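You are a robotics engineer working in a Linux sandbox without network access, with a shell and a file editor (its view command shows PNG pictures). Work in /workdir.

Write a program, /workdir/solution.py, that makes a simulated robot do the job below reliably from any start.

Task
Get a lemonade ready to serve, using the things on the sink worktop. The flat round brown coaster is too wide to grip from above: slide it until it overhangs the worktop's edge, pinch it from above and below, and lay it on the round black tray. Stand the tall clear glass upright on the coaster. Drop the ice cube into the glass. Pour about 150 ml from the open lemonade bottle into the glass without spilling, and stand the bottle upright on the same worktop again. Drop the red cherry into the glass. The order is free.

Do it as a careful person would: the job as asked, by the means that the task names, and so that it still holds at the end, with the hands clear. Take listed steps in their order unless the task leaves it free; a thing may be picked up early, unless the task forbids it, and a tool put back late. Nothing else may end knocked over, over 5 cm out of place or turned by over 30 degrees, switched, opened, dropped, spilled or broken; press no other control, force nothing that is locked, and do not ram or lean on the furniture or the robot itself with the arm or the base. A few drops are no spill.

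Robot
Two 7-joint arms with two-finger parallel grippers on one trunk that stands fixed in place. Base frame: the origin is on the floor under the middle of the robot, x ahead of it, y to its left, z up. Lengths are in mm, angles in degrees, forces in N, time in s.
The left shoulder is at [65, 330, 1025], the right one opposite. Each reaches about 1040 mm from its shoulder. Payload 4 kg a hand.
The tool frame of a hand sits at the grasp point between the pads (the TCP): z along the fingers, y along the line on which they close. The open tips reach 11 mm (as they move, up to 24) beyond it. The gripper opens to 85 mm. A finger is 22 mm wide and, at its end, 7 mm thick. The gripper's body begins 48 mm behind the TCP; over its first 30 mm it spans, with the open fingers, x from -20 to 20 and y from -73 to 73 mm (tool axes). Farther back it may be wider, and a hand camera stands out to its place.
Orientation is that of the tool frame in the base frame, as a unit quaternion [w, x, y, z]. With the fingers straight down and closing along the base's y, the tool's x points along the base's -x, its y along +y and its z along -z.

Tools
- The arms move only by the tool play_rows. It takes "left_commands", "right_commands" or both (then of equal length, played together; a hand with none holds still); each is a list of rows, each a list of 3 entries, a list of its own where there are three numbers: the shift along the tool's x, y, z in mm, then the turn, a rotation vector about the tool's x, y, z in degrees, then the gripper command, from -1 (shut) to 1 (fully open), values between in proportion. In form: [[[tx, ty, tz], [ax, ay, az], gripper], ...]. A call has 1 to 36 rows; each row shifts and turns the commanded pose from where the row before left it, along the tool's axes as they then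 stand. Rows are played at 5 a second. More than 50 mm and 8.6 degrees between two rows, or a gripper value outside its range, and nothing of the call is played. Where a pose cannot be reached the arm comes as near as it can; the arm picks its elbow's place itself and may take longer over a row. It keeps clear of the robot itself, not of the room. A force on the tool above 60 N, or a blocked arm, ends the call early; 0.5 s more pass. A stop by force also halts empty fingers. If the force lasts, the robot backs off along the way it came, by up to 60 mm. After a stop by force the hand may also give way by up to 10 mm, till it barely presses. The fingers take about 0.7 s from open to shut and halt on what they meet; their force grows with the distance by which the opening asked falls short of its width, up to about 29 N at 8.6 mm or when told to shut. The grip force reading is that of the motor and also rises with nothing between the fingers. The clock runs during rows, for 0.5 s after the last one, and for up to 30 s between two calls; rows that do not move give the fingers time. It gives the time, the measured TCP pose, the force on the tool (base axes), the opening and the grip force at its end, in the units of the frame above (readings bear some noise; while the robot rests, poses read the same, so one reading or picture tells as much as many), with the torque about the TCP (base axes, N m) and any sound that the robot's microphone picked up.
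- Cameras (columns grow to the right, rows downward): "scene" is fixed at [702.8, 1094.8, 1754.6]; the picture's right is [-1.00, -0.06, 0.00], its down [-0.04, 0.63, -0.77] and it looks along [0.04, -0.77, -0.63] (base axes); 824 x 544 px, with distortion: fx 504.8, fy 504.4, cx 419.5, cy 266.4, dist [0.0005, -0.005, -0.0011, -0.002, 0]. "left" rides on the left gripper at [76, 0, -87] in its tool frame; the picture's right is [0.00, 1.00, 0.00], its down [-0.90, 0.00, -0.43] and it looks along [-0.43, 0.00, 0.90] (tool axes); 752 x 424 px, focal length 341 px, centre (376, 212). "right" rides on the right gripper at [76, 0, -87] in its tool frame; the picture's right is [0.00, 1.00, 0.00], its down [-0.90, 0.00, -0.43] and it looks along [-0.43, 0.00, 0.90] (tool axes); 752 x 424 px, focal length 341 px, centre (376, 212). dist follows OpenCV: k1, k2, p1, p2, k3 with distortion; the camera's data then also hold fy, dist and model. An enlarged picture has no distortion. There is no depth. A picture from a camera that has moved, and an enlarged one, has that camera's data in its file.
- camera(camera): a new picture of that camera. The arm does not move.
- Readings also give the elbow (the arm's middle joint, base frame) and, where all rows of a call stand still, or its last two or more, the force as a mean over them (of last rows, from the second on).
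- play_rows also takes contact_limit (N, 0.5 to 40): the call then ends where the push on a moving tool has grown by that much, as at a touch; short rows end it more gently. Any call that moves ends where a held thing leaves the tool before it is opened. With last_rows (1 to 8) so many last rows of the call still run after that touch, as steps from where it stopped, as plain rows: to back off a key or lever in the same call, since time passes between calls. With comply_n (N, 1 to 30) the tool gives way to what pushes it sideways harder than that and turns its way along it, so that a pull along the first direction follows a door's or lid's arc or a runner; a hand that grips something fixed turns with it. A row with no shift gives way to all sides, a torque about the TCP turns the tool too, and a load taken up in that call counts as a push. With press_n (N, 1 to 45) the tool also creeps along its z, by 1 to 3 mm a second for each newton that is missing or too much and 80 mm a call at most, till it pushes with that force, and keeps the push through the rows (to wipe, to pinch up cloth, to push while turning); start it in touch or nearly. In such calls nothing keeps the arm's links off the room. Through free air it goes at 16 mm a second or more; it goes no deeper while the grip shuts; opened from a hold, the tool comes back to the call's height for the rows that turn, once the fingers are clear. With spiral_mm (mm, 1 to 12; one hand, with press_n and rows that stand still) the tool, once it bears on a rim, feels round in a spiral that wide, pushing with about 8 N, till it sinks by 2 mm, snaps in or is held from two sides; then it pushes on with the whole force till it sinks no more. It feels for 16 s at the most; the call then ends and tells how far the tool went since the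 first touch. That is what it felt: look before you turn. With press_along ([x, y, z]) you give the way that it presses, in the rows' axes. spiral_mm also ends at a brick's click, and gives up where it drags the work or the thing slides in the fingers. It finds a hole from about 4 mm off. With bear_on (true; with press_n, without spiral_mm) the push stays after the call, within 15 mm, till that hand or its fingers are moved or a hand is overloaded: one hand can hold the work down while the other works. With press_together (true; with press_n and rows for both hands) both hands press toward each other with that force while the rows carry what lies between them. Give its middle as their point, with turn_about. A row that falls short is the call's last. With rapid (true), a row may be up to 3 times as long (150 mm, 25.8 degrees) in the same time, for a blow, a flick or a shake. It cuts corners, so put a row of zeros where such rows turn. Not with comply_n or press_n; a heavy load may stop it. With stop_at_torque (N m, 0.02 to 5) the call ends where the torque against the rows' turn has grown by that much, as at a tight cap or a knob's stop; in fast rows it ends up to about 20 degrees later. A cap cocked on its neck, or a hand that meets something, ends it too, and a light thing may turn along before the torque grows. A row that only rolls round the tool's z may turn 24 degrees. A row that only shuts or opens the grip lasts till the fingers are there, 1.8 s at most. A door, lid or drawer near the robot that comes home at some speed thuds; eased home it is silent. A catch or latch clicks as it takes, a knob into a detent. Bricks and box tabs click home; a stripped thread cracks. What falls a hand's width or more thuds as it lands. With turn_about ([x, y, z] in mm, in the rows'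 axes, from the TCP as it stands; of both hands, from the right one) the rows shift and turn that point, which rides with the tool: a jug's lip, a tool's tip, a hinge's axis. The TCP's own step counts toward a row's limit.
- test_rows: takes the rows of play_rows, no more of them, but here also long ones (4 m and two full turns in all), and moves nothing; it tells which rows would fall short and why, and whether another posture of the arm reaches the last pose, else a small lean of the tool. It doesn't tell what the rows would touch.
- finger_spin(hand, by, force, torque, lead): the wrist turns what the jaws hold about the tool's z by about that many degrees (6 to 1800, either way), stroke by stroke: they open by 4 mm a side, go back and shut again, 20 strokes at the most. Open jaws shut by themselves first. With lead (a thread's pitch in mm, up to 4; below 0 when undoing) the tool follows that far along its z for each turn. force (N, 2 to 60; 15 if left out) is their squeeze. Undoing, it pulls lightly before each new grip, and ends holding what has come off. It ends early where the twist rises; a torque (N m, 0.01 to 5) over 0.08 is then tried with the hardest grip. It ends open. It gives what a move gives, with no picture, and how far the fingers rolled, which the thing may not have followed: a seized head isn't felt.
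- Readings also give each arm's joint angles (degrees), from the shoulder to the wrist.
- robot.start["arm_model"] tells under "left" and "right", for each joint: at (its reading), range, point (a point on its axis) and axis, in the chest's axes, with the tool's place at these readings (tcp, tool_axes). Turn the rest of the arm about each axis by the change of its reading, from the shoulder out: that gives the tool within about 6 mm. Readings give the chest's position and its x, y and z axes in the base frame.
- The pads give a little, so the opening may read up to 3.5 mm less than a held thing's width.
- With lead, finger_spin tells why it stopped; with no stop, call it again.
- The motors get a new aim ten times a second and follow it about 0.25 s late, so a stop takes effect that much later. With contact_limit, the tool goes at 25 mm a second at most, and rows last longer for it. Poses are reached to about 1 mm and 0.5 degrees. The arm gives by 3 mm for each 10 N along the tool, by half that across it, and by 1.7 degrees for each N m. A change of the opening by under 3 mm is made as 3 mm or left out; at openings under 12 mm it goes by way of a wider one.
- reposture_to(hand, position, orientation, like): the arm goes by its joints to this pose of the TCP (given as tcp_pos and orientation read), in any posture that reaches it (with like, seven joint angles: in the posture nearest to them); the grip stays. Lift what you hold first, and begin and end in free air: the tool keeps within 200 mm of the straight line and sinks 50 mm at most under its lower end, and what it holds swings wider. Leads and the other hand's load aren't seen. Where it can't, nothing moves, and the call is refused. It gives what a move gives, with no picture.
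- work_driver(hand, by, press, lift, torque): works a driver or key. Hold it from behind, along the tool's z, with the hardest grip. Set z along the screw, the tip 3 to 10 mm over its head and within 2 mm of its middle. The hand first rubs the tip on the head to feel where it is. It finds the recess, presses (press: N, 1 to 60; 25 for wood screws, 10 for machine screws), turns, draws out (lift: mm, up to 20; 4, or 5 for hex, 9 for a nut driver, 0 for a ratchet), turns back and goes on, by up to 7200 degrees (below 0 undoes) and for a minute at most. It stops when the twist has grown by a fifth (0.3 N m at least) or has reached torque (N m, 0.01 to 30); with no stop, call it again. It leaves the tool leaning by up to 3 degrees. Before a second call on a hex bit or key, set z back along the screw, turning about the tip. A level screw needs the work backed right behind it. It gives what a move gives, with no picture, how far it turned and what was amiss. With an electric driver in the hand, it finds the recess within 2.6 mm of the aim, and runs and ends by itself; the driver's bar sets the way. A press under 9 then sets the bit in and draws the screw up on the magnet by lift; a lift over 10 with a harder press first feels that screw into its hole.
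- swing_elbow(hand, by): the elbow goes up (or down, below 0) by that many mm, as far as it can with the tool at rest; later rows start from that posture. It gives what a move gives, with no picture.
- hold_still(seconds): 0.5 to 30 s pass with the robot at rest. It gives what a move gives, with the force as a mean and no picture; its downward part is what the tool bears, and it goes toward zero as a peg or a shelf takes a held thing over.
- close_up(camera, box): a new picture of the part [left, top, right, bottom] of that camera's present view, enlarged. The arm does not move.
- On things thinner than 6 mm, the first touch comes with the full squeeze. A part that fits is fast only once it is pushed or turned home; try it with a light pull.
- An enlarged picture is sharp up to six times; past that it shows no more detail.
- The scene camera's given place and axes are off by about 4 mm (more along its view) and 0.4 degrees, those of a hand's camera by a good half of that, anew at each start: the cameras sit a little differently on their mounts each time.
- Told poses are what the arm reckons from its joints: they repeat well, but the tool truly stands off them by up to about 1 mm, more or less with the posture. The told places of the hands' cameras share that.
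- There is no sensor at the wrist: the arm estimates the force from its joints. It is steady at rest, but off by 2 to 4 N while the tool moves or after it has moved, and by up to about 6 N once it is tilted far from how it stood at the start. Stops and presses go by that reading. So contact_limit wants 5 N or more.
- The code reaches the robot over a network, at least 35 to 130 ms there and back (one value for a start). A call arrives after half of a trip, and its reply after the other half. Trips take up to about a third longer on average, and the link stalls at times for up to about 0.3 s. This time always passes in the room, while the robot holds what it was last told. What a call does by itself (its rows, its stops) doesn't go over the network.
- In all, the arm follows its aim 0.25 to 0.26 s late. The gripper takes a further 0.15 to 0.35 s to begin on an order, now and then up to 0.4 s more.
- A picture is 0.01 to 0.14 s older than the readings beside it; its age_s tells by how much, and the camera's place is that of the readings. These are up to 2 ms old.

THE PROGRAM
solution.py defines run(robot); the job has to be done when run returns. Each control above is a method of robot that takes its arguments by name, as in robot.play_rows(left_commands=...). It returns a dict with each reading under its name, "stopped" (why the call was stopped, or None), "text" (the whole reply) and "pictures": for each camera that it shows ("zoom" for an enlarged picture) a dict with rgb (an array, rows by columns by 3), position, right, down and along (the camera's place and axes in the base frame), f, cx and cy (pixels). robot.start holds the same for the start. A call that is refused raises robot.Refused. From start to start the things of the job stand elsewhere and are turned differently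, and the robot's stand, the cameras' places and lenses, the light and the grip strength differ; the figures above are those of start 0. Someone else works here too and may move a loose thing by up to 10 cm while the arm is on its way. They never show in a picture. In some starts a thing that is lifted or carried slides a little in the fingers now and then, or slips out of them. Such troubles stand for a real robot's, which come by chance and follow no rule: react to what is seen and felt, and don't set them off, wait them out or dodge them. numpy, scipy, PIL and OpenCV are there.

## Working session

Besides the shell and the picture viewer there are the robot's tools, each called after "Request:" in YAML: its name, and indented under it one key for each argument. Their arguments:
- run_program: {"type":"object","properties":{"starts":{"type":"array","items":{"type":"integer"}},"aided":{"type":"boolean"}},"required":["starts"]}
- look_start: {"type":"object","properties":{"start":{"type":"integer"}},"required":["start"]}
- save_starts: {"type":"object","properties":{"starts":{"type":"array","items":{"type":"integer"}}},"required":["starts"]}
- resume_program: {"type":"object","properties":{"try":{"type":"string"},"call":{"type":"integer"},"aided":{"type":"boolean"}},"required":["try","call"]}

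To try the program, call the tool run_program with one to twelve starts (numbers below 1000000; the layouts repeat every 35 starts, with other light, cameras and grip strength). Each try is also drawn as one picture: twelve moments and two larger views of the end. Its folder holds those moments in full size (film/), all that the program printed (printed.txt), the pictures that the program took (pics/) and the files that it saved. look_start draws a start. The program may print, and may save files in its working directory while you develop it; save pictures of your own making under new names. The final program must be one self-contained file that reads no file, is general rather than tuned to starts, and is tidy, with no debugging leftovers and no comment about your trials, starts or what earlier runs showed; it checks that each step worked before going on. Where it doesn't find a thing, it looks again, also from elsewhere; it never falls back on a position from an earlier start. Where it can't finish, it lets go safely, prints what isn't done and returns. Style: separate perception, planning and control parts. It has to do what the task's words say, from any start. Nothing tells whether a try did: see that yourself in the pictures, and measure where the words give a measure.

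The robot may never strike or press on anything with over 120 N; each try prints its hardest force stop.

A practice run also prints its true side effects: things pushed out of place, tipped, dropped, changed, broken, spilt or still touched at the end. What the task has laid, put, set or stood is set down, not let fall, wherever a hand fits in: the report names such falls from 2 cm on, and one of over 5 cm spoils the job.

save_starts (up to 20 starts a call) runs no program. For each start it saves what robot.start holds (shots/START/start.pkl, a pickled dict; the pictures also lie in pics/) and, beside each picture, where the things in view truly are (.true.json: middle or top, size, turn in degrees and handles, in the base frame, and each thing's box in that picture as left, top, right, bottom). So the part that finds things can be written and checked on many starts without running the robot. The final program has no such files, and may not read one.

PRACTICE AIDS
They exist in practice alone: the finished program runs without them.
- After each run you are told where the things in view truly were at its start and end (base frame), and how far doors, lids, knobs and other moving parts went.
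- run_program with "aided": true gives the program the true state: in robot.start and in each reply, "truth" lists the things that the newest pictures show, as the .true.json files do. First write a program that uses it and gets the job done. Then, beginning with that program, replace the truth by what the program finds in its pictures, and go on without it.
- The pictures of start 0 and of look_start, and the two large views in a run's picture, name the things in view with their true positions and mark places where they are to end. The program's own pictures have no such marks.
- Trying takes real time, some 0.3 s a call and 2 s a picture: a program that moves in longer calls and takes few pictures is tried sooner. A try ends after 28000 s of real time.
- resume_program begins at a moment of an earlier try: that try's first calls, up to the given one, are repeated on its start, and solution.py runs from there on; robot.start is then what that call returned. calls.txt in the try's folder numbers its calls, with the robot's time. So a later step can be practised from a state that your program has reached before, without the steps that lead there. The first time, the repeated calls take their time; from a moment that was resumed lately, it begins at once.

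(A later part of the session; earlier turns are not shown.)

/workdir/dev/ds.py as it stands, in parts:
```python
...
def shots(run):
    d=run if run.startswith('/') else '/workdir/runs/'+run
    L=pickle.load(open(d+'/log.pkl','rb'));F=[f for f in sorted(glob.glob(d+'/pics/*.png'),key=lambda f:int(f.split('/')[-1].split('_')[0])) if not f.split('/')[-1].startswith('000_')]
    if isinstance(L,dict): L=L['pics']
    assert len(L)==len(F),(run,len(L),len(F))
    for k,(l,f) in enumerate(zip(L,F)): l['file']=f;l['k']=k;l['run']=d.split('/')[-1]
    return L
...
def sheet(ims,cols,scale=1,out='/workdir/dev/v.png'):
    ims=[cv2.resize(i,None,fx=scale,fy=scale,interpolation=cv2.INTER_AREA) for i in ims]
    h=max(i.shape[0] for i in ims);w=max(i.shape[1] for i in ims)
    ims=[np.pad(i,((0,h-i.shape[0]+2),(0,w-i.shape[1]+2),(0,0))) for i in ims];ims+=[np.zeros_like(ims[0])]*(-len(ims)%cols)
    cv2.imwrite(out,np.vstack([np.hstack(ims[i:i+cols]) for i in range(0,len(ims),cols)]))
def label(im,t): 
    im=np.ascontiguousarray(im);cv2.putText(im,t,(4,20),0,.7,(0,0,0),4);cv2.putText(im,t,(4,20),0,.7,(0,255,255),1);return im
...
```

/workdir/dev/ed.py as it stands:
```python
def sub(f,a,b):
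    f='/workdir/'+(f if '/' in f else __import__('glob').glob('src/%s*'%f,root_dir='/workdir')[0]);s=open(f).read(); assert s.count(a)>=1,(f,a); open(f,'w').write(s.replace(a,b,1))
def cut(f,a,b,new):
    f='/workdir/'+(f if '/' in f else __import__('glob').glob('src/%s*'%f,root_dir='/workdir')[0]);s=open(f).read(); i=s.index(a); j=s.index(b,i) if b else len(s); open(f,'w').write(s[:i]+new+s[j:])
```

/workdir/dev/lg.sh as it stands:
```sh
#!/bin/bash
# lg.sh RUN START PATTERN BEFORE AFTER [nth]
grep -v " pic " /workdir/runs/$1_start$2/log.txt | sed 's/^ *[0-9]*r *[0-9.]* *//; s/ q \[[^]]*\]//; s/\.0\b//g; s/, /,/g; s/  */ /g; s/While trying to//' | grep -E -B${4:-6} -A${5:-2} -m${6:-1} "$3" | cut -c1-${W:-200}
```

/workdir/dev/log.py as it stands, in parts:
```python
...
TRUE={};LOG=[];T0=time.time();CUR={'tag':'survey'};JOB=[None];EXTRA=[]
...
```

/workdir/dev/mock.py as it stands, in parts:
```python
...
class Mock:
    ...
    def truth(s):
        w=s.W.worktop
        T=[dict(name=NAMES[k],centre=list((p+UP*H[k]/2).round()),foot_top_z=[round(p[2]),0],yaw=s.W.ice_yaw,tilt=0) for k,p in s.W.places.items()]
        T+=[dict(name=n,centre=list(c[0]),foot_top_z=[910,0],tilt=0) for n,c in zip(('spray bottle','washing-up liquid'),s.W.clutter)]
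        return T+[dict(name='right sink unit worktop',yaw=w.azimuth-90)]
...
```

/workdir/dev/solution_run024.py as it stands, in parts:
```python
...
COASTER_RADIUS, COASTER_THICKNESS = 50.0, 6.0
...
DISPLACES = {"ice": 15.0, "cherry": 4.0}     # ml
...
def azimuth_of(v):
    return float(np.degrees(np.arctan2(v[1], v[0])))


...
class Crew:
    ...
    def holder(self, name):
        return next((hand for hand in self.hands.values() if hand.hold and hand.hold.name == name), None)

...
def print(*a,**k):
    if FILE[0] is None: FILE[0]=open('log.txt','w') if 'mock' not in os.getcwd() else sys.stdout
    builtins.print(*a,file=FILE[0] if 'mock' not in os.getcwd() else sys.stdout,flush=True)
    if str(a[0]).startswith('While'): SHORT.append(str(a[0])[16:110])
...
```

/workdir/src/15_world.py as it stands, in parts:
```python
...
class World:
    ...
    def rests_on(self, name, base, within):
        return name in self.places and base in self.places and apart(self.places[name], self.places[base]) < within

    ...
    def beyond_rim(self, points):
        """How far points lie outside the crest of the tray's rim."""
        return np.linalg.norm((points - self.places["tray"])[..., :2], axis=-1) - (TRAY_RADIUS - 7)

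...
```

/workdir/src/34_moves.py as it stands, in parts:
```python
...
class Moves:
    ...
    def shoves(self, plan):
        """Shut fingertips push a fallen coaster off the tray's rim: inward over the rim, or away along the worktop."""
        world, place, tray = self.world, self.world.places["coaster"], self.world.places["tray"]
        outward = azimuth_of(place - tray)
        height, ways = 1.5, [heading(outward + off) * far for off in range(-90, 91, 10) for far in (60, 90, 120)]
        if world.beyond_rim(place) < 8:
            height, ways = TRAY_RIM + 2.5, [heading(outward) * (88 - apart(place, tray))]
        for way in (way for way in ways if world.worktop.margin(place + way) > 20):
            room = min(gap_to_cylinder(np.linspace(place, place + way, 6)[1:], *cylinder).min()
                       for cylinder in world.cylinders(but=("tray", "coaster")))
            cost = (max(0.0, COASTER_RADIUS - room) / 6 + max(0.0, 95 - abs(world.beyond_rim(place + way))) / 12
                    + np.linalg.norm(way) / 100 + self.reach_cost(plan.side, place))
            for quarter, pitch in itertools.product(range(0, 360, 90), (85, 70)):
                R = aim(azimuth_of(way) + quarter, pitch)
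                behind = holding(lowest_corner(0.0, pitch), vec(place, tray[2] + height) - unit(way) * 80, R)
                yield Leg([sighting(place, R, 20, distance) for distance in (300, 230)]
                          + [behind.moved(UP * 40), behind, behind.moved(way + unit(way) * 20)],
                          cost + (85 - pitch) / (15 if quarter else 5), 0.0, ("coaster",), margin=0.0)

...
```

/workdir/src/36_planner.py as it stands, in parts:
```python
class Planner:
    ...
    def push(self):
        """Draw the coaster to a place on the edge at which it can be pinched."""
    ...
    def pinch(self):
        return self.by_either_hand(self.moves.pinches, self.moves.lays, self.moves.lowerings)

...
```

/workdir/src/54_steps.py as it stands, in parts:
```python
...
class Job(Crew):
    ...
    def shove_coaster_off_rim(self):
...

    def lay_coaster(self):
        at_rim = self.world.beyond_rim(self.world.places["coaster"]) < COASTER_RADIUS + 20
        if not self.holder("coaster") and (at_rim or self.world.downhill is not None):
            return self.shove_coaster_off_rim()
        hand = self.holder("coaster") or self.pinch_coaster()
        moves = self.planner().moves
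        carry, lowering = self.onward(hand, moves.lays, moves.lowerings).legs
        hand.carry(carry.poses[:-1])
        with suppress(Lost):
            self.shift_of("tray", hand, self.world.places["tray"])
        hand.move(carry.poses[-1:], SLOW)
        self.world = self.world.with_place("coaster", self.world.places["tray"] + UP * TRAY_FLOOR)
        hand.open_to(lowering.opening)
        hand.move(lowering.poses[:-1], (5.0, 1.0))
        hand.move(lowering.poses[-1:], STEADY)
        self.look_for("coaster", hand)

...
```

```bash
cd /workdir; W=170 dev/lg.sh 034 156 "dropped" 3 40 | head -44; echo; W=190 dev/lg.sh 034 167 "dropped" 0 900 | grep -E "truth|inspect|While|lay the|heard|out of reach" | head -40
```

```text
55.5 l play 1 [553,-99,1006] F [-1,1,-3] w 60.8 0.1 
 truth: coaster [568,-114,948] -> [536,-123,928] tilt 18
56.5 l play 2 [524,-87,1031] F [-1,0,-3] w 60.8 0.1 
 lay the coaster on the tray: dropped.
57.8 l play 1 [524,-87,1031] F [0,1,-4] w 30.8 0.1 
61.7 l play 14 [420,-101,1002] F [0,-1,-3] w 85 0.1 
64.6 l play 6 [420,-101,1270] F [-2,-1,-3] w 85 0.1 
71.6 l repo 0 [290,658,1270] F [-1,-3,-1] w 85 0.1 
77.6 r play 26 [434,-26,1000] F [-1,-4,-3] w 85 0 
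 inspect 14 coaster [ 557. -102. 910.] True 0.73 0.38 [-2,2,-14]
82.4 r play 6 [435,-25,1267] F [0,-3,-4] w 0 18.1 
97.9 r repo 0 [524,-118,1270] F [-1,0,0] w 0 17.7 
99.3 r play 4 [524,-120,1107] F [0,-1,1] w 0 17.6 
 look 16 approach:coaster 0.66 0.31 err [-1,-1,-14]
101.5 r play 3 [543,-124,1039] F [0,-1,1] w 0 17.2 
 look 18 approach:coaster 0.68 0.30 err [0,0,-14]
103.8 r play 5 [537,-43,976] F [0,-1,0] w 0 17.3 
105 r play 3 [536,-42,946] F [0,0,1] w 0 17.6 
107.2 r play 9 [536,-42,935] F [-1,0,1] w 0 18.2 stopped in row 8 (right hand): the force on the tool changed by as much as was asked; the commanded pose now l ["stopped 
108.1 r play 2 [538,-42,937] F [-1,0,0] w 0 17.4 
 truth: coaster [536,-122,927] -> [376,-340,67] tilt 65
111.1 r play 12 [519,-181,937] F [0,0,0] w 0 17 ['heard: thud,thud']
 truth: coaster [376,-340,67] -> [140,-1261,31] tilt 35
112.5 r play 4 [520,-182,1017] F [-1,-2,0] w 0 17.6 
 truth: coaster [140,-1261,31] -> [145,-1274,3] tilt 0
114.8 r play 6 [520,-180,1271] F [0,0,-1] w 85 0 
123.4 r repo 0 [289,-658,1269] F [1,-2,0] w 85 0 
130 l repo 0 [391,-184,1270] F [-2,1,-2] w 85 0 
131.9 l play 6 [389,-184,1003] F [-2,0,-4] w 85 0.1 
134.9 l play 6 [390,-184,1270] F [0,0,-1] w 85 0 
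142 l repo 0 [290,658,1270] F [-1,-1,0] w 85 0.1 
153.9 r repo 0 [426,-123,1270] F [0,-5,-3] w 85 0.1 
155.8 r play 6 [424,-124,1002] F [1,-4,-3] w 85 0.1 
158.8 r play 6 [426,-123,1270] F [0,-4,-4] w 85 0.1 
169.7 r repo 0 [455,-338,1270] F [1,4,-1] w 85 0.1 
171.4 r play 6 [453,-336,1002] F [1,3,-1] w 85 0.1 
176.1 r play 15 [289,-658,1269] F [0,-1,0] w 85 0.1 
182.2 l repo 0 [458,-102,1270] F [-2,0,-2] w 85 0.1 
184.3 l play 7 [511,-162,1003] F [-2,0,-3] w 85 0.1 
 inspect 26 coaster [ 523. -220. 910.] False 0.28 0.27 
187.5 l play 8 [436,-189,1106] F [-1,-2,-2] w 85 0 
189.5 l play 5 [437,-189,1215] F [-1,-2,-3] w 85 0.1 
193 l play 10 [404,235,1238] F [-2,-2,-2] w 85 0 
195.8 l play 4 [456,250,1248] F [-1,1,-3] w 85 0 

 lay the coaster on the tray: dropped.
 inspect 12 coaster [573. 3. 910.] True 0.61 0.29 [-2,2,-15]
 truth: coaster [573,-15,928] -> [681,-59,924] tilt 13
 inspect 20 coaster [633. -92. 910.] True 0.58 0.49 [-3,7,-11]
 lay the coaster on the tray: the coaster or something near it is not where it was.
 truth: cherry [561,-33,919] -> [695,-98,921] tilt 13
 truth: coaster [680,-60,924] -> [604,-42,924] tilt 13
 truth: cherry [695,-98,921] -> [575,-72,921] tilt 13
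189.6 l swin 0 [513,5,1003] F [0,0,1] w 85.3 0 ['left hand out of reach,approached as far as the arm can: row 1']
216.5 l swin 0 [483,-107,1004] F [0,0,0] w 85.3 0.1 ['left hand out of reach,approached as far as the arm can: row 1']
 inspect 32 coaster [609. -91. 910.] True 0.43 0.31 [1,3,-11]
 truth: coaster [604,-42,924] -> [691,-71,924] tilt 13
 truth: cherry [575,-72,921] -> [706,-112,921] tilt 13
 inspect 40 coaster [ 652. -102. 910.] True 0.55 0.37 [-2,5,-11]
 truth: coaster [691,-71,924] -> [738,-97,924] tilt 13
 truth: glass [764,-136,985] -> [789,-157,985] tilt 0
 truth: cherry [706,-112,921] -> [751,-137,919] tilt 0
 inspect 44 coaster [739. -96. 910.] False 0.66 0.27 
339.6 r play 8 [670,-104,1194] F [2,-2,-1] w 85.3 0 ['right hand out of reach,approached as far as the arm can: row 2 (row 2: joint 4 at its end (1 is at the shoulder); short by 12 mm and 0 
 inspect 60 coaster [737. -95. 910.] True 0.53 0.42 [-3,2,-11]
 lay the coaster on the tray: the glass or something near it is not where it was.
 truth: coaster [738,-97,924] -> [791,-72,913] tilt 0
 truth: cherry [751,-137,919] -> [762,-130,919] tilt 0
 inspect 66 coaster [796. -98. 910.] False 0.67 0.33 
445.6 r play 8 [697,-106,1196] F [2,0,-1] w 85.3 0.1 ['right hand out of reach,approached as far as the arm can: row 2 (row 2: joint 4 at its end (1 is at the shoulder); short by 9 mm and 0 
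 inspect 80 coaster [794. -70. 910.] True 0.61 0.24 [-2,1,0]
 lay the coaster on the tray: the glass was in the way.
 truth: coaster [791,-72,913] -> [813,-69,913] tilt 0
623.3 r play 4 [822,-67,956] F [1,0,-1] w 0 27.8 ['right hand out of reach,approached as far as the arm can: row 2 (row 2: joint 4 at its end (1 is at the shoulder); short by 21 mm and 0 deg
 lay the coaster on the tray: the right hand was stopped: it fell short by 62 mm and 0 degrees.
 lay the coaster on the tray: the coaster or something near it is not where it was.
 lay the coaster on the tray: no hand can get at the coaster.
660.5 r swin 0 [414,-30,1020] F [2,-1,-3] w 85.3 0.1 ['right hand out of reach,approached as far as the arm can: row 1']
 inspect 114 cherry [560. -30. 910.] False 0.06 0.06 
 inspect 132 cherry [ 764. -128. 910.] True 0.74 0.11 [4,2,0]
798.8 l swin 0 [755,-127,940] F [0,-2,2] w 18.7 7.6 cherry[-1,-1,-2] t1 ['left hand out of reach,approached as far as the arm can: row 1']
 truth: cherry [717,-208,1081] -> [709,-216,934] tilt 1
811 l play 1 [709,-200,1100] F [0,-1,0] w 37.1 0 ['heard: thud']
 lay the coaster on the tray: no hand can get at the coaster.
```

```bash
cd /workdir; export OMP_NUM_THREADS=1 OPENBLAS_NUM_THREADS=1; python - <<'E'
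import sys;sys.path.insert(0,'dev')
from ed import *
sub('34','''        outward = azimuth_of(place - tray)
        height, ways''','''        if any(world.rests_on(name, "coaster", COASTER_RADIUS) for name in DISPLACES):
            return    # it would ride on what lies under it
        outward = azimuth_of(place - tray)
        height, ways''')
E
dev/build.sh dev/log.py dev/truth.py; (timeout 500 python dev/mock.py 0 4 | tail -2 | cut -c1-200) 2>&1; cat dev/build.sh; head -20 dev/mock.py
```

```text
0 FAIL sim 1219 cpu 148 vol 0 swings 57 hits [] ['lay the coaster on the tray: the glass was in the way.']
4 FAIL sim 991 cpu 106 vol 0 swings 66 hits [] ['lay the coaster on the tray: no hand can get at the coaster.', 'lay the coaster on the tray: no hand can get at the coaster.']
#!/bin/bash
cd /workdir; cat src/*.py "$@" > solution.py; python3 -m py_compile solution.py
"""Kinematic stand-in for the robot, for checking the program's logic offline."""
import sys,os,time,pickle,json; sys.path.insert(0,'/workdir'); sys.path.insert(0,'/workdir/dev')
import importlib.util
src=''.join(open(f).read() for f in sorted(__import__('glob').glob('/workdir/src/*.py'))+['/workdir/dev/log.py','/workdir/dev/truth.py']);fn='/tmp/mock_%d.py'%os.getpid();open(fn,'w').write(src)
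spec=importlib.util.spec_from_file_location('solution',fn);S=importlib.util.module_from_spec(spec);sys.modules['solution']=S;spec.loader.exec_module(S)
from solution import np,Pose,Rotation,UP,vec,heading,turn,apart
from t_plan import true_world,arms_of
NAMES={'tray':'round tray','coaster':'coaster','glass':'tall glass','ice':'ice cube','bottle':'lemonade bottle','cherry':'cocktail cherry','cap':'lid'}
H={'tray':24,'coaster':6,'glass':150,'ice':24,'bottle':233,'cherry':19,'cap':16};WID={'coaster':6,'glass':62,'ice':26,'bottle':58,'cherry':20}
class Mock:
    class Refused(Exception): pass
    def __init__(s,n,seed=None):
        s.d=pickle.load(open(f'/workdir/shots/{n%35}/start.pkl','rb'));s.W=true_world(n%35);s.arms=arms_of(n%35);s.clock=0
        s.q={k:np.array(s.d[k+'_joint angles']) for k in S.SIDES};s.w={k:85. for k in S.SIDES};s.held={k:None for k in S.SIDES}
        s.P={k:s.fk(k) for k in S.SIDES};s.rng=np.random.default_rng(n);s.move=n>=35;s.moved=set();s.hits=[];s.vol=0.;s.tilt=0.;s.a0=s.rng.uniform(74,87);s.k=s.rng.uniform(8,20);s.y=s.rng.uniform(20,30);s.t=0.;s.hist=[(0,0.)];s.tilts=[(0,0.)];s.slip=n>=70
        s.start={**s.d,**s.reply()};s.start['pictures']=s.d['pictures']
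    def fk(s,k):
        p,R,_,_=s.arms[k].forward(s.q[k][None]);return Pose(p[0],R[0])
    def truth(s):
        w=s.W.worktop
```

```bash
cd /workdir; cat dev/truth.py; sed -n 20,90p dev/mock.py | cut -c1-240
```

```text
# ---- mock only: truth instead of perception ----
def true_room():
    az=TRUE['top']['yaw']+90; tray=true_foot('tray'); return World(Worktop(vec(tray,910)-heading(az)*242,az,-550,655),{'tray':tray})
def find_room(pictures): return true_room()
def find_clutter(world,pictures): return replace(world,clutter=[(true_foot(k),60.,280.) for k in('spray','soap')])
def sightings(world,name,pictures,centre=None):
    p=true_foot(name)+np.r_[np.random.normal(0,1,2),0]
    hidden=name in('ice','cherry') and apart(p,true_foot('glass'))<30
    return [Sighting(.0 if (centre is not None and apart(p,centre)>MOVED_BY*1.2) or hidden else .8,p,int(round(TRUE['ice']['yaw']%90/7.5))%12)]
def novelty(*a): return 9.
def find_eye(p): return EYE
def _read(self,picture):
    v=JOB[0].link.robot.seen_volume()
    self.has_risen=v>=5;return None if v<5 else v+sum(x for k,x in DISPLACES.items() if apart(true_foot(k),true_foot('glass'))<30)+np.random.normal(0,1.2)
Gauge.read=_read;Gauge.__init__=lambda *a:None
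def find_slide(p,pose,hold,sideways):
    d=(pose.local(JOB[0].link.robot.W.places[hold.name])-hold.foot)@hold.upright.T
    return d*UP if abs(d[2])>(30 if hold.name=='bottle' and sideways<10 else 3.5) else np.zeros(3)
_P=Picture.__init__
def _init(self,data,hidden=()): Camera.__init__(self,data);self.free=np.ones((424,752),np.float32)
Picture.__init__=_init
        w=s.W.worktop
        T=[dict(name=NAMES[k],centre=list((p+UP*H[k]/2).round()),foot_top_z=[round(p[2]),0],yaw=s.W.ice_yaw,tilt=0) for k,p in s.W.places.items()]
        T+=[dict(name=n,centre=list(c[0]),foot_top_z=[910,0],tilt=0) for n,c in zip(('spray bottle','washing-up liquid'),s.W.clutter)]
        return T+[dict(name='right sink unit worktop',yaw=w.azimuth-90)]
    def flow(s):
        while s.t<s.clock:
            s.t+=.05
            if s.tilts[-1][0]<s.t-1 and s.tilts[-1][1]<60: continue
            a=np.interp(s.t-.25,*zip(*s.tilts[-60:]));s.vol+=.05*s.k*max(0,a-s.a0-s.vol/s.y)**1.3;s.hist.append((s.t,s.vol))
    def seen_volume(s): s.flow();v=np.interp(s.clock-.3,*zip(*s.hist));s.clock+=.3;return v
    def reply(s,stopped=None,text=''):
        s.flow();r=dict(stopped=stopped,text=text,clock=s.clock,truth=s.truth())
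        for k in S.SIDES:
            x,y,z,w=Rotation.from_matrix(s.P[k].R).as_quat()
            r.update({k+'_tcp_pos':s.P[k].p,k+'_orientation':[w,x,y,z],k+'_joint angles':s.q[k],k+'_gripper_width':round(s.w[k],1),k+'_finger_force':28 if s.held[k] else 0,k+'_wrist_force':[0,0,0]})
        return r
    def camera(s,camera): s.clock+=.2;return dict(s.reply(),pictures={camera:s.d['pictures'][camera]})
    def close_up(s,camera,box): s.clock+=.2;return dict(s.reply(),pictures={'zoom':s.d['pictures'][camera]})
    def hold_still(s,seconds): s.clock+=seconds; return s.reply()
    def reposture_to(s,hand,position,orientation,like):
        s.q[hand]=np.array(like);s.P[hand]=s.fk(hand);s.clock+=6;return s.reply()
    def swing_elbow(s,hand,by):
        A=s.arms[hand];q=s.q[hand][None];h0=A.elbow_height(q)[0]
        for _ in range(60):
            C=np.vstack([A.solve(q+s.rng.normal(0,4,(12,7)),[s.P[hand]]*12,5)[0],q]);q=C[A.elbow_height(C).argmax()][None]
            if A.elbow_height(q)[0]>h0+by: break
        s.q[hand]=q[0];s.clock+=3;return s.reply()
    def test_rows(s,**kw):
        k='left' if 'left_commands' in kw else 'right';P,q=s.P[k],s.q[k][None]
        for t,a,g in kw[k+'_commands']:
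            N=Pose(P.place(t),P.R@turn(a,1))
            for x in S.sweep([P,N],50,9)[1:]: q,m=s.arms[k].solve(q,[x],6)
            if m[0]>4: return dict(text='would fall short')
            P=N
        return dict(text='every row is in reach')
    def play_rows(s,contact_limit=None,**kw):
        k='left' if 'left_commands' in kw else 'right';rows=kw[k+'_commands'];assert 1<=len(rows)<=36;s.clock+=.1
        s.tilts.append((s.clock,s.tilts[-1][1]))
        for t,a,g in rows:
            assert np.linalg.norm(t)<=50 and np.linalg.norm(a)<=8.6 and -1<=g<=1
            N=Pose(s.P[k].place(t),s.P[k].R@turn(a,1));q,m=s.arms[k].solve(s.q[k][None],[N],6);s.clock+=.2
            if m[0]>8: print('MOCK: out of reach',m)
            s.q[k]=q[0];old,s.P[k]=s.P[k],N;P=s.W.places;want=(g+1)*42.5
            if s.held[k]:
                n,loc,up=s.held[k]
                if n=='bottle': s.tilts.append((s.clock,np.degrees(np.arccos(min(1,(N.R@up)[2])))))
                if s.slip and n in('ice','cherry','coaster') and n+'slip' not in s.moved and s.rng.random()<.12 and N.p[2]>960:
                    s.moved.add(n+'slip');c=s.W.set_down(n,P[n]+np.r_[s.rng.normal(0,15,2),0]);r=S.SHAPES[n][0][0]
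                    if s.W.worktop.margin(c)>15 and s.W.gap_to_things(c,(n,'coaster'))>r: P[n]=c;s.held[k]=None;s.w[k]=want;return s.reply('thing left')
                if s.slip and n in('glass','bottle') and n+'slip' not in s.moved and s.rng.random()<.06 and (N.R@up)[2]>.999 and P[n][2]>940:
                    s.moved.add(n+'slip');d=min(s.rng.choice([15,35,80]),P[n][2]-s.W.set_down(n,P[n])[2]);loc=loc-up*d;s.held[k]=(n,loc,up);print('MOCK slide',n,round(d))
                if want>WID[n]: s.held[k]=None;s.w[k]=want;P[n]=s.W.set_down(n,P[n])
                else:
                    P[n]=N.place(loc)
                    if contact_limit and P[n][2]<s.W.set_down(n,P[n])[2]: return s.reply('touch')
            else:
                s.w[k]=want
                if want<18:
                    for n in WID:
                        l=N.local(P[n]+UP*(min(H[n]/2,N.p[2]-P[n][2]) if H[n]<100 else N.p[2]-P[n][2]))
                        if np.abs(l[:2]).max()<12 and -15<l[2]<(70 if n=='coaster' else 28): s.held[k]=(n,N.local(P[n]),N.R[2]);s.w[k]=WID[n]
                pts=N.place(S.hand_points(round(s.w[k])))
                if contact_limit and s.W.gap_to_room(pts).min()<0: return s.reply('touch')
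                tip=N.place(S.lowest_corner(s.w[k],75))
                if tip[2]<915 and abs(s.w[k]-55)<1 and apart(tip,P['coaster'])<43: P['coaster']=vec(tip+S.unit(vec(N.p-old.p+[1e-9,0,0],0))*42,910)
                for n in WID:
                    if s.move and n not in s.moved and apart(N.p,P[n])<220 and N.p[2]<1120 and P[n][2]==910:
                        s.moved.add(n)
                        for _ in range(50):
                            c=P[n]+heading(s.rng.uniform(0,360))*s.rng.uniform(30,100);r=S.SHAPES[n][0][0]
                            if s.W.worktop.margin(c)>r+12 and s.W.gap_to_things(c,(n,))>r+10 and apart(c,P['tray'])>180+r and apart(c,N.p)>120: P[n]=c;break
```

```bash
cd /workdir; export OMP_NUM_THREADS=1 OPENBLAS_NUM_THREADS=1; python - <<'E'
import sys;sys.path.insert(0,'dev')
from ed import *
sub('dev/truth.py',"int(round(TRUE['ice']['yaw']%90/7.5))%12)","int(round(TRUE['ice']['yaw']%90/7.5))%12*(name=='ice'))")
cut('54','''    def lay_coaster(self):''','''        hand = self.holder("coaster") or''','''    def coaster_is_stuck(self):
        """Whether it leans, lies on the tray's rim, or so near the rim that it cannot be drawn away."""
        off_rim, planner = self.world.beyond_rim(self.world.places["coaster"]), self.planner()
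        return (self.world.downhill is not None or off_rim < COASTER_RADIUS - 5
                or (off_rim < COASTER_RADIUS + 35 and not planner.pinch() and not planner.push()))

    def lay_coaster(self):
        if not self.holder("coaster") and self.coaster_is_stuck():
            return self.shove_coaster_off_rim()
''')
E
cat dev/par.sh; (timeout 550 python dev/mock.py 0 70 | grep -E "^[0-9]+ (OK|FAIL|ok)" | cut -c1-300) & (timeout 550 python dev/mock.py 4 75 | grep -E "^[0-9]+ (OK|FAIL|ok)" | cut -c1-300); wait; dev/build.sh dev/log.py
```

```text
#!/bin/bash
# par.sh script args... : splits the args over two processes
export OMP_NUM_THREADS=1 OPENBLAS_NUM_THREADS=1
S=$1; shift; n=$(( ($#+1)/2 ))
python3 $S "${@:1:$n}" > /tmp/a.txt 2>&1 & python3 $S "${@:$((n+1))}" > /tmp/b.txt 2>&1; wait; cat /tmp/a.txt /tmp/b.txt
0 OK sim 349 cpu 16 vol 155 swings 8 hits [] []
70 OK sim 470 cpu 36 vol 153 swings 14 hits [] []
4 OK sim 399 cpu 31 vol 150 swings 12 hits [] []
75 OK sim 411 cpu 37 vol 148 swings 13 hits [] []
```

Request:
run_program:
  starts: [175,176,177,179,180,182,185,192,201,207,208,209]

```text
start 175: the program ran to its end; ended at 514 s after 396 calls; force stops 0; side effects: none; picture: runs/035_start175/film.png
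truly, at the start (base frame, mm): coaster middle [642.0, -441.0, 913.0], turned 153.0 degrees; round tray middle [770.0, 50.0, 922.0], turned 180.0 degrees; tall glass middle [787.0, -449.0, 985.0], turned 128.0 degrees; ice cube middle [573.0, 356.0, 922.0], turned 114.0 degrees; lemonade bottle middle [766.0, 587.0, 1026.0], turned -25.0 degrees; right sink unit worktop top [838.0, 90.0, 910.0], turned -90.0 degrees; cocktail cherry middle [610.0, -130.0, 919.0], turned 180.0 degrees
truly, at the end (base frame, mm): coaster middle [775.0, 49.0, 917.0], turned 151.0 degrees; round tray middle [770.0, 50.0, 922.0], turned 180.0 degrees; tall glass middle [775.0, 49.0, 995.0], turned 151.0 degrees; lemonade bottle middle [768.0, 588.0, 1026.0], turned -25.0 degrees; right sink unit worktop top [838.0, 90.0, 910.0], turned -90.0 degrees; lid middle [900.0, 400.0, 918.0], turned 180.0 degrees
truly, parts that move: spray bottle trigger turns from 0 (shut) to 20 (open) degrees: -0 at the start, -0 to -0 on the way, -0 at the end; sink unit cupboard door turns from 0 (shut) to 94 (open) degrees: 0 at the start, 0 to 0 on the way, 0 at the end
UNDONE; []; ml 154; clock 513

start 176: the program ran to its end; ended at 469 s after 353 calls; force stops 0; side effects: none; picture: runs/035_start176/film.png
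truly, at the start (base frame, mm): coaster middle [641.0, -342.0, 913.0], turned -108.0 degrees; round tray middle [720.0, 50.0, 922.0], turned 180.0 degrees; tall glass middle [588.0, -205.0, 985.0], turned 107.0 degrees; ice cube middle [573.0, 474.0, 922.0], turned 170.0 degrees; lemonade bottle middle [678.0, 361.0, 1026.0], turned -29.0 degrees; right sink unit worktop top [788.0, 90.0, 910.0], turned -90.0 degrees; cocktail cherry middle [560.0, -130.0, 919.0], turned 180.0 degrees
truly, at the end (base frame, mm): coaster middle [720.0, 52.0, 917.0], turned -117.0 degrees; round tray middle [720.0, 50.0, 922.0], turned 180.0 degrees; tall glass middle [720.0, 50.0, 995.0], turned 79.0 degrees; lemonade bottle middle [676.0, 360.0, 1026.0], turned -99.0 degrees; right sink unit worktop top [788.0, 90.0, 910.0], turned -90.0 degrees; lid middle [850.0, 400.0, 918.0], turned 180.0 degrees
truly, parts that move: spray bottle trigger turns from 0 (shut) to 20 (open) degrees: -0 at the start, -0 to -0 on the way, -0 at the end; sink unit cupboard door turns from 0 (shut) to 94 (open) degrees: 0 at the start, 0 to 0 on the way, 0 at the end
UNDONE; []; ml 150; clock 469

start 177: the program ran to its end; ended at 598 s after 474 calls; force stops 0; side effects: none; picture: runs/035_start177/film.png
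truly, at the start (base frame, mm): coaster middle [724.0, -350.0, 913.0], turned 75.0 degrees; round tray middle [820.0, 50.0, 922.0], turned 180.0 degrees; tall glass middle [865.0, -358.0, 985.0], turned 49.0 degrees; ice cube middle [612.0, 431.0, 922.0], turned -161.0 degrees; lemonade bottle middle [921.0, 491.0, 1026.0], turned -136.0 degrees; right sink unit worktop top [888.0, 90.0, 910.0], turned -90.0 degrees; cocktail cherry middle [660.0, -130.0, 919.0], turned 180.0 degrees
truly, at the end (base frame, mm): coaster middle [828.0, 60.0, 917.0], turned 152.0 degrees; round tray middle [820.0, 50.0, 922.0], turned 180.0 degrees; tall glass middle [829.0, 63.0, 995.0], turned 78.0 degrees; lemonade bottle middle [922.0, 492.0, 1026.0], turned -136.0 degrees; right sink unit worktop top [888.0, 90.0, 910.0], turned -90.0 degrees; lid middle [950.0, 400.0, 918.0], turned 180.0 degrees; washing-up liquid middle [1098.0, 190.0, 1022.0], turned -100.0 degrees
truly, parts that move: spray bottle trigger turns from 0 (shut) to 20 (open) degrees: -0 at the start, -0 to -0 on the way, -0 at the end; sink unit cupboard door turns from 0 (shut) to 94 (open) degrees: 0 at the start, 0 to 0 on the way, 0 at the end
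UNDONE; []; ml 154; clock 598

start 179: the program ran to its end; ended at 591 s after 443 calls; force stops 0; side effects: none; picture: runs/035_start179/film.png
truly, at the start (base frame, mm): coaster middle [182.0, -715.0, 913.0], turned 174.0 degrees; round tray middle [544.0, -474.0, 922.0], turned 135.0 degrees; tall glass middle [445.0, -911.0, 985.0], turned 61.0 degrees; ice cube middle [427.0, -283.0, 922.0], turned -133.0 degrees; lemonade bottle middle [908.0, -185.0, 1026.0], turned 2.0 degrees; right sink unit worktop top [621.0, -493.0, 910.0], turned -135.0 degrees; cocktail cherry middle [304.0, -488.0, 919.0], turned 135.0 degrees
truly, at the end (base frame, mm): coaster middle [577.0, -452.0, 917.0], turned -132.0 degrees; round tray middle [544.0, -474.0, 922.0], turned 135.0 degrees; tall glass middle [577.0, -453.0, 995.0], turned 127.0 degrees; lemonade bottle middle [906.0, -184.0, 1026.0], turned 2.0 degrees; lid middle [884.0, -318.0, 918.0], turned 135.0 degrees; washing-up liquid middle [840.0, -571.0, 1022.0], turned -145.0 degrees
truly, parts that move: spray bottle trigger turns from 0 (shut) to 20 (open) degrees: -0 at the start, -0 to -0 on the way, -0 at the end; sink unit cupboard door turns from 0 (shut) to 94 (open) degrees: 0 at the start, 0 to 0 on the way, 0 at the end
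UNDONE; []; ml 147; clock 590; lay the coaster on the tray: the right hand was stopped: stopped in row 27 (right hand): the h

start 180: the program ran to its end; ended at 540 s after 402 calls; force stops 0; side effects: none; picture: runs/035_start180/film.png
truly, at the start (base frame, mm): coaster middle [624.0, -229.0, 913.0], turned 148.0 degrees; round tray middle [720.0, 50.0, 922.0], turned 180.0 degrees; tall glass middle [810.0, -311.0, 985.0], turned -133.0 degrees; ice cube middle [782.0, 284.0, 922.0], turned -84.0 degrees; lemonade bottle middle [518.0, 434.0, 1026.0], turned 46.0 degrees; right sink unit worktop top [788.0, 90.0, 910.0], turned -90.0 degrees; cocktail cherry middle [560.0, -130.0, 919.0], turned 180.0 degrees
truly, at the end (base frame, mm): coaster middle [725.0, 46.0, 917.0], turned 138.0 degrees; round tray middle [720.0, 50.0, 922.0], turned 180.0 degrees; tall glass middle [723.0, 46.0, 995.0], turned -95.0 degrees; lemonade bottle middle [516.0, 436.0, 1026.0], turned 28.0 degrees; right sink unit worktop top [788.0, 90.0, 910.0], turned -90.0 degrees
truly, parts that move: spray bottle trigger turns from 0 (shut) to 20 (open) degrees: -0 at the start, -0 to -0 on the way, -0 at the end; sink unit cupboard door turns from 0 (shut) to 94 (open) degrees: 0 at the start, 0 to 0 on the way, 0 at the end
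UNDONE; []; ml 147; clock 540; stand the glass on the coaster: the glass is not in sight.

start 182: the program ran to its end; ended at 625 s after 447 calls; force stops 0; side effects: none; picture: runs/035_start182/film.png
truly, at the start (base frame, mm): coaster middle [695.0, -215.0, 913.0], turned 8.0 degrees; round tray middle [820.0, 50.0, 922.0], turned 180.0 degrees; tall glass middle [702.0, -343.0, 985.0], turned -9.0 degrees; ice cube middle [727.0, 362.0, 922.0], turned 28.0 degrees; lemonade bottle middle [613.0, 283.0, 1026.0], turned 171.0 degrees; right sink unit worktop top [888.0, 90.0, 910.0], turned -90.0 degrees; cocktail cherry middle [660.0, -130.0, 919.0], turned 180.0 degrees
truly, at the end (base frame, mm): coaster middle [826.0, 54.0, 917.0], turned 69.0 degrees; round tray middle [820.0, 50.0, 922.0], turned 180.0 degrees; tall glass middle [826.0, 54.0, 995.0], turned 45.0 degrees; lemonade bottle middle [614.0, 282.0, 1026.0], turned -180.0 degrees; right sink unit worktop top [888.0, 90.0, 910.0], turned -90.0 degrees
truly, parts that move: spray bottle trigger turns from 0 (shut) to 20 (open) degrees: -0 at the start, -0 to -0 on the way, -0 at the end; sink unit cupboard door turns from 0 (shut) to 94 (open) degrees: 0 at the start, 0 to 0 on the way, 0 at the end
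UNDONE; []; ml 151; clock 624; lay the coaster on the tray: the coaster is not in sight.; lay the coaster on the tray: the glass was in the way.

start 185: the program ran to its end; ended at 497 s after 406 calls; force stops 0; side effects: none; picture: runs/035_start185/film.png
truly, at the start (base frame, mm): coaster middle [632.0, -512.0, 913.0], turned -177.0 degrees; round tray middle [720.0, 0.0, 922.0], turned 180.0 degrees; tall glass middle [734.0, -484.0, 985.0], turned 169.0 degrees; ice cube middle [731.0, 302.0, 922.0], turned -84.0 degrees; lemonade bottle middle [857.0, 482.0, 1026.0], turned -35.0 degrees; right sink unit worktop top [788.0, 40.0, 910.0], turned -90.0 degrees; cocktail cherry middle [560.0, -180.0, 919.0], turned 180.0 degrees
truly, at the end (base frame, mm): coaster middle [723.0, 3.0, 917.0], turned 179.0 degrees; round tray middle [720.0, 0.0, 922.0], turned 180.0 degrees; tall glass middle [722.0, 5.0, 995.0], turned -168.0 degrees; lemonade bottle middle [861.0, 482.0, 1026.0], turned -35.0 degrees; lid middle [850.0, 350.0, 918.0], turned 180.0 degrees; washing-up liquid middle [998.0, 140.0, 1022.0], turned -100.0 degrees
truly, parts that move: spray bottle trigger turns from 0 (shut) to 20 (open) degrees: -0 at the start, -0 to -0 on the way, -0 at the end; sink unit cupboard door turns from 0 (shut) to 94 (open) degrees: 0 at the start, 0 to 0 on the way, 0 at the end; tap lever turns from 0 (shut) to 40 (open) degrees: -0 at the start, -0 to -0 on the way, -0 at the end
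UNDONE; []; ml 150; clock 496; lay the coaster on the tray: the glass was in the way.

start 192: the program ran to its end; ended at 489 s after 401 calls; force stops 0; side effects: none; picture: runs/035_start192/film.png
truly, at the start (base frame, mm): coaster middle [656.0, -515.0, 913.0], turned 108.0 degrees; round tray middle [720.0, -50.0, 922.0], turned 180.0 degrees; tall glass middle [526.0, -492.0, 985.0], turned 110.0 degrees; ice cube middle [557.0, 229.0, 922.0], turned -131.0 degrees; lemonade bottle middle [774.0, 249.0, 1026.0], turned 134.0 degrees; right sink unit worktop top [788.0, -10.0, 910.0], turned -90.0 degrees; cocktail cherry middle [560.0, -230.0, 919.0], turned 180.0 degrees
truly, at the end (base frame, mm): coaster middle [720.0, -49.0, 917.0], turned 104.0 degrees; round tray middle [720.0, -50.0, 922.0], turned 180.0 degrees; tall glass middle [721.0, -47.0, 995.0], turned 148.0 degrees; lemonade bottle middle [766.0, 251.0, 1026.0], turned 123.0 degrees; right sink unit worktop top [788.0, -10.0, 910.0], turned -90.0 degrees; lid middle [850.0, 300.0, 918.0], turned 180.0 degrees; washing-up liquid middle [998.0, 90.0, 1022.0], turned -100.0 degrees
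truly, parts that move: spray bottle trigger turns from 0 (shut) to 20 (open) degrees: -0 at the start, -0 to -0 on the way, -0 at the end
UNDONE; []; ml 149; clock 489; lay the coaster on the tray: the glass was in the way.; drop the cherry into the glass: the cherry or something near it is not where it was.; drop the cherry into the glass: the cherry or something near it is not where it was.

start 201: the program ran to its end; ended at 602 s after 468 calls; force stops 0; side effects: none; picture: runs/035_start201/film.png
truly, at the start (base frame, mm): coaster middle [407.0, -810.0, 913.0], turned -140.0 degrees; round tray middle [580.0, -509.0, 922.0], turned 135.0 degrees; tall glass middle [355.0, -950.0, 985.0], turned -44.0 degrees; ice cube middle [607.0, -235.0, 922.0], turned 102.0 degrees; lemonade bottle middle [800.0, -316.0, 1026.0], turned -103.0 degrees; right sink unit worktop top [657.0, -528.0, 910.0], turned -135.0 degrees; cocktail cherry middle [339.0, -523.0, 919.0], turned 135.0 degrees
truly, at the end (base frame, mm): coaster middle [585.0, -503.0, 917.0], turned -125.0 degrees; round tray middle [580.0, -509.0, 922.0], turned 135.0 degrees; tall glass middle [584.0, -501.0, 995.0], turned 27.0 degrees; lemonade bottle middle [788.0, -312.0, 1026.0], turned -104.0 degrees; right sink unit worktop top [657.0, -528.0, 910.0], turned -135.0 degrees; lid middle [919.0, -354.0, 918.0], turned 135.0 degrees; washing-up liquid middle [876.0, -606.0, 1022.0], turned -145.0 degrees
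truly, parts that move: spray bottle trigger turns from 0 (shut) to 20 (open) degrees: -0 at the start, -0 to -0 on the way, -0 at the end; sink unit cupboard door turns from 0 (shut) to 94 (open) degrees: 0 at the start, 0 to 0 on the way, 0 at the end
UNDONE; []; ml 152; clock 602

start 207: the program ran to its end; ended at 451 s after 372 calls; force stops 0; side effects: none; picture: runs/035_start207/film.png
truly, at the start (base frame, mm): coaster middle [620.0, -307.0, 913.0], turned 135.0 degrees; round tray middle [720.0, 50.0, 922.0], turned 180.0 degrees; tall glass middle [636.0, -449.0, 985.0], turned 151.0 degrees; ice cube middle [522.0, 352.0, 922.0], turned -121.0 degrees; lemonade bottle middle [807.0, 551.0, 1026.0], turned -133.0 degrees; right sink unit worktop top [788.0, 90.0, 910.0], turned -90.0 degrees; cocktail cherry middle [560.0, -130.0, 919.0], turned 180.0 degrees
truly, at the end (base frame, mm): coaster middle [717.0, 52.0, 917.0], turned 132.0 degrees; round tray middle [720.0, 50.0, 922.0], turned 180.0 degrees; tall glass middle [716.0, 51.0, 995.0], turned 148.0 degrees; lemonade bottle middle [807.0, 550.0, 1026.0], turned -133.0 degrees; right sink unit worktop top [788.0, 90.0, 910.0], turned -90.0 degrees; lid middle [850.0, 400.0, 918.0], turned 180.0 degrees
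truly, parts that move: spray bottle trigger turns from 0 (shut) to 20 (open) degrees: -0 at the start, -0 to -0 on the way, -0 at the end; sink unit cupboard door turns from 0 (shut) to 94 (open) degrees: 0 at the start, 0 to 0 on the way, 0 at the end; tap lever turns from 0 (shut) to 40 (open) degrees: -0 at the start, -0 to -0 on the way, -0 at the end
UNDONE; []; ml 147; clock 450

start 208: the program ran to its end; ended at 470 s after 377 calls; force stops 0; side effects: none; picture: runs/035_start208/film.png
truly, at the start (base frame, mm): coaster middle [629.0, -438.0, 913.0], turned -145.0 degrees; round tray middle [720.0, 50.0, 922.0], turned 180.0 degrees; tall glass middle [845.0, -256.0, 985.0], turned -108.0 degrees; ice cube middle [775.0, 283.0, 922.0], turned 104.0 degrees; lemonade bottle middle [588.0, 537.0, 1026.0], turned -159.0 degrees; right sink unit worktop top [788.0, 90.0, 910.0], turned -90.0 degrees; cocktail cherry middle [560.0, -130.0, 919.0], turned 180.0 degrees
truly, at the end (base frame, mm): coaster middle [725.0, 49.0, 917.0], turned -151.0 degrees; round tray middle [720.0, 50.0, 922.0], turned 180.0 degrees; tall glass middle [727.0, 48.0, 995.0], turned -85.0 degrees; lemonade bottle middle [589.0, 538.0, 1026.0], turned -154.0 degrees; right sink unit worktop top [788.0, 90.0, 910.0], turned -90.0 degrees
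truly, parts that move: spray bottle trigger turns from 0 (shut) to 20 (open) degrees: -0 at the start, -0 to -0 on the way, -0 at the end; sink unit cupboard door turns from 0 (shut) to 94 (open) degrees: 0 at the start, 0 to 0 on the way, 0 at the end
UNDONE; []; ml 156; clock 469

start 209: the program ran to its end; ended at 494 s after 365 calls; force stops 0; side effects: none; picture: runs/035_start209/film.png
truly, at the start (base frame, mm): coaster middle [785.0, -131.0, 913.0], turned 139.0 degrees; round tray middle [720.0, 150.0, 922.0], turned 180.0 degrees; tall glass middle [816.0, -265.0, 985.0], turned 114.0 degrees; ice cube middle [551.0, 387.0, 922.0], turned -55.0 degrees; lemonade bottle middle [561.0, 470.0, 1026.0], turned 117.0 degrees; right sink unit worktop top [788.0, 190.0, 910.0], turned -90.0 degrees; cocktail cherry middle [560.0, -30.0, 919.0], turned 180.0 degrees
truly, at the end (base frame, mm): coaster middle [722.0, 150.0, 917.0], turned -171.0 degrees; round tray middle [720.0, 150.0, 922.0], turned 180.0 degrees; tall glass middle [719.0, 151.0, 995.0], turned 161.0 degrees; lemonade bottle middle [563.0, 470.0, 1026.0], turned 122.0 degrees; right sink unit worktop top [788.0, 190.0, 910.0], turned -90.0 degrees; lid middle [850.0, 500.0, 918.0], turned 180.0 degrees
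truly, parts that move: spray bottle trigger turns from 0 (shut) to 20 (open) degrees: -0 at the start, -0 to -0 on the way, -0 at the end; sink unit cupboard door turns from 0 (shut) to 94 (open) degrees: 0 at the start, 0 to 0 on the way, 0 at the end
UNDONE; []; ml 150; clock 494
```

```bash
cd /workdir; cat > dev/fin.py <<'E'
import sys,glob;sys.path.insert(0,'/workdir/dev')
from ds import *
ims=[]
for d in sorted(glob.glob('/workdir/runs/%s_start*'%sys.argv[1]),key=lambda d:int(d.split('start')[1])):
    try:
        L=shots(d);l=[l for l in L if l['tag']=='level'][-1];im=cv2.imread(l['file']);w=im.shape[1]
        ims.append(label(im[:,w//2-150:w//2+150].copy(),d.split('start')[1]))
    except Exception as e: print(d,e)
sheet(ims,6,0.9)
E
python dev/fin.py 035; W=260 dev/lg.sh 035 179 "the right hand was stopped" 5 12; cat src/26_pour_sight.py
```

```text
222.9 r play 9 [24,-586,913] F [-4,6,-3] w 50.3 0.1 
224.9 r play 7 [38,-593,913] F [-6,5,-3] w 49.9 0.1 
226.5 r play 1 [38,-593,913] F [-5,5,-3] w 5.9 23.7 
227.8 r play 1 [38,-592,930] F [-3,3,-5] w 5.9 24 
234.1 r play 27 [478,-508,1166] F [-4,1,-1] w 0 18.2 stopped in row 27 (right hand): the held thing left the tool; the commanded pose is now the measured one ['heard: thud','stopped in row 27 (right hand): the held thing left the tool; the commanded pose is no
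 lay the coaster on the tray: the right hand was stopped: stopped in row 27 (right hand): the held thing left the tool; the commanded pose is now the measured one.
235.6 r play 1 [479,-508,1166] F [-4,1,-1] w 30.8 0.1 
237.8 r play 3 [405,-477,1270] F [-2,2,-1] w 85 0 
248.6 r repo 0 [442,-373,1270] F [-2,3,-1] w 85 0.1 
250.5 r play 6 [439,-372,1006] F [-2,3,-3] w 85 0.1 
253.4 r play 4 [573,-313,1006] F [-2,3,-4] w 85 0 
 inspect 37 coaster [ 509. -491. 914.] True 0.75 0.36 [576,-450,914]
258.4 r play 6 [575,-313,1268] F [-2,2,-2] w 85 0 
265.3 r repo 0 [281,-664,1270] F [0,3,-2] w 85 0.1 
267.9 r play 6 [368,-799,1072] F [-2,3,-3] w 85 0.1 
 look 39 approach:glass 0.77 0.19 err [443,-911,910]
269.8 r play 3 [396,-844,1047] F [-2,5,0] w 85 0.1 
 look 41 approach:glass 0.82 0.20 err [445,-911,910]


def inner_radius(height):
    return np.interp(height, (GLASS_FLOOR, GLASS_HEIGHT), GLASS_BORE)


def volume_up_to(height):
    """What the glass holds up to this height over its foot, in ml."""
    low, high = GLASS_BORE[0], inner_radius(height)
    return math.pi * (height - GLASS_FLOOR) * (low * low + low * high + high * high) / 3000


class Gauge:
    """Reads the level in the glass for a camera that stands still: the lemonade changes the look of the far wall."""

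    HEIGHTS = np.arange(10.0, 145.0, 0.5)
    WET = 0.022    # the change in relative brightness from which the wall counts as wet

    def __init__(self, picture, glass, filled):
        """filled: the ml that are in the glass already."""
        far = -arc(1.0, 0.0, 31, 60)[:, 0] @ turn(UP, azimuth_of(picture.position - glass)).T
        heights = self.HEIGHTS[:, None, None]
        self.pixels = picture.project(glass + inner_radius(heights) * far + heights * UP)
        self.open = np.array([filled == 0 or volume_up_to(height) > filled for height in self.HEIGHTS])
        self.dry, self.has_risen = [self.wall(picture)], False

    def wall(self, picture):
        return picture.sample(picture.logs(), self.pixels)

    def read(self, picture):
        """The ml up to the surface; None if it is not seen to have risen."""
        wall = self.wall(picture)
        change = wall - np.array(self.dry)
        change -= np.median(change[:, self.HEIGHTS > 105], (1, 2), keepdims=True)
        strength = np.percentile(np.abs(change).mean(3).min(0), 25, axis=1)
        wet = np.cumsum(np.clip(strength / self.WET - 1, -1, 1) * self.open)
        if wet.max() >= 8:
            self.has_risen = True
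            return volume_up_to(max(GLASS_FLOOR, self.HEIGHTS[wet.argmax()]))
        if not self.has_risen:
            self.dry.append(wall)
        return None


NECK = Pattern(np.vstack([arc(15.5, 217, 20), arc(MOUTH_RADIUS - 1, BOTTLE_HEIGHT, 12),
                          flanks([(28, 162), (13, 205)], 5)]),
               (0, 4.0, 0, 0), rings(12, (14.5, 217)), rings(12, (21, 217), (8, 200)))

HELD = {"glass": PATTERNS["glass"][0], "bottle": NECK}


def find_slide(picture, pose, hold, sideways):
    """How far the held glass or bottle is seen off its place in the hand: along itself, and along the fingers."""
    if hold.name not in HELD:
        return np.zeros(3)
    view = picture.in_frame(Pose(pose.place(hold.foot), pose.R @ hold.upright.T))
    shifts = np.array([along * UP + across * heading(hold.azimuth) for along in np.arange(-76.0, 25.0)
                       for across in np.arange(-sideways, sideways + 1.0, 1.5)])
    scores, seen = HELD[hold.name].match(view, shifts, 1.5)
    scores *= seen > 0.3
    best = shifts[scores.argmax()]
    return best if scores.max() > 0.48 and np.linalg.norm(best) > 3.5 else np.zeros(3)
```

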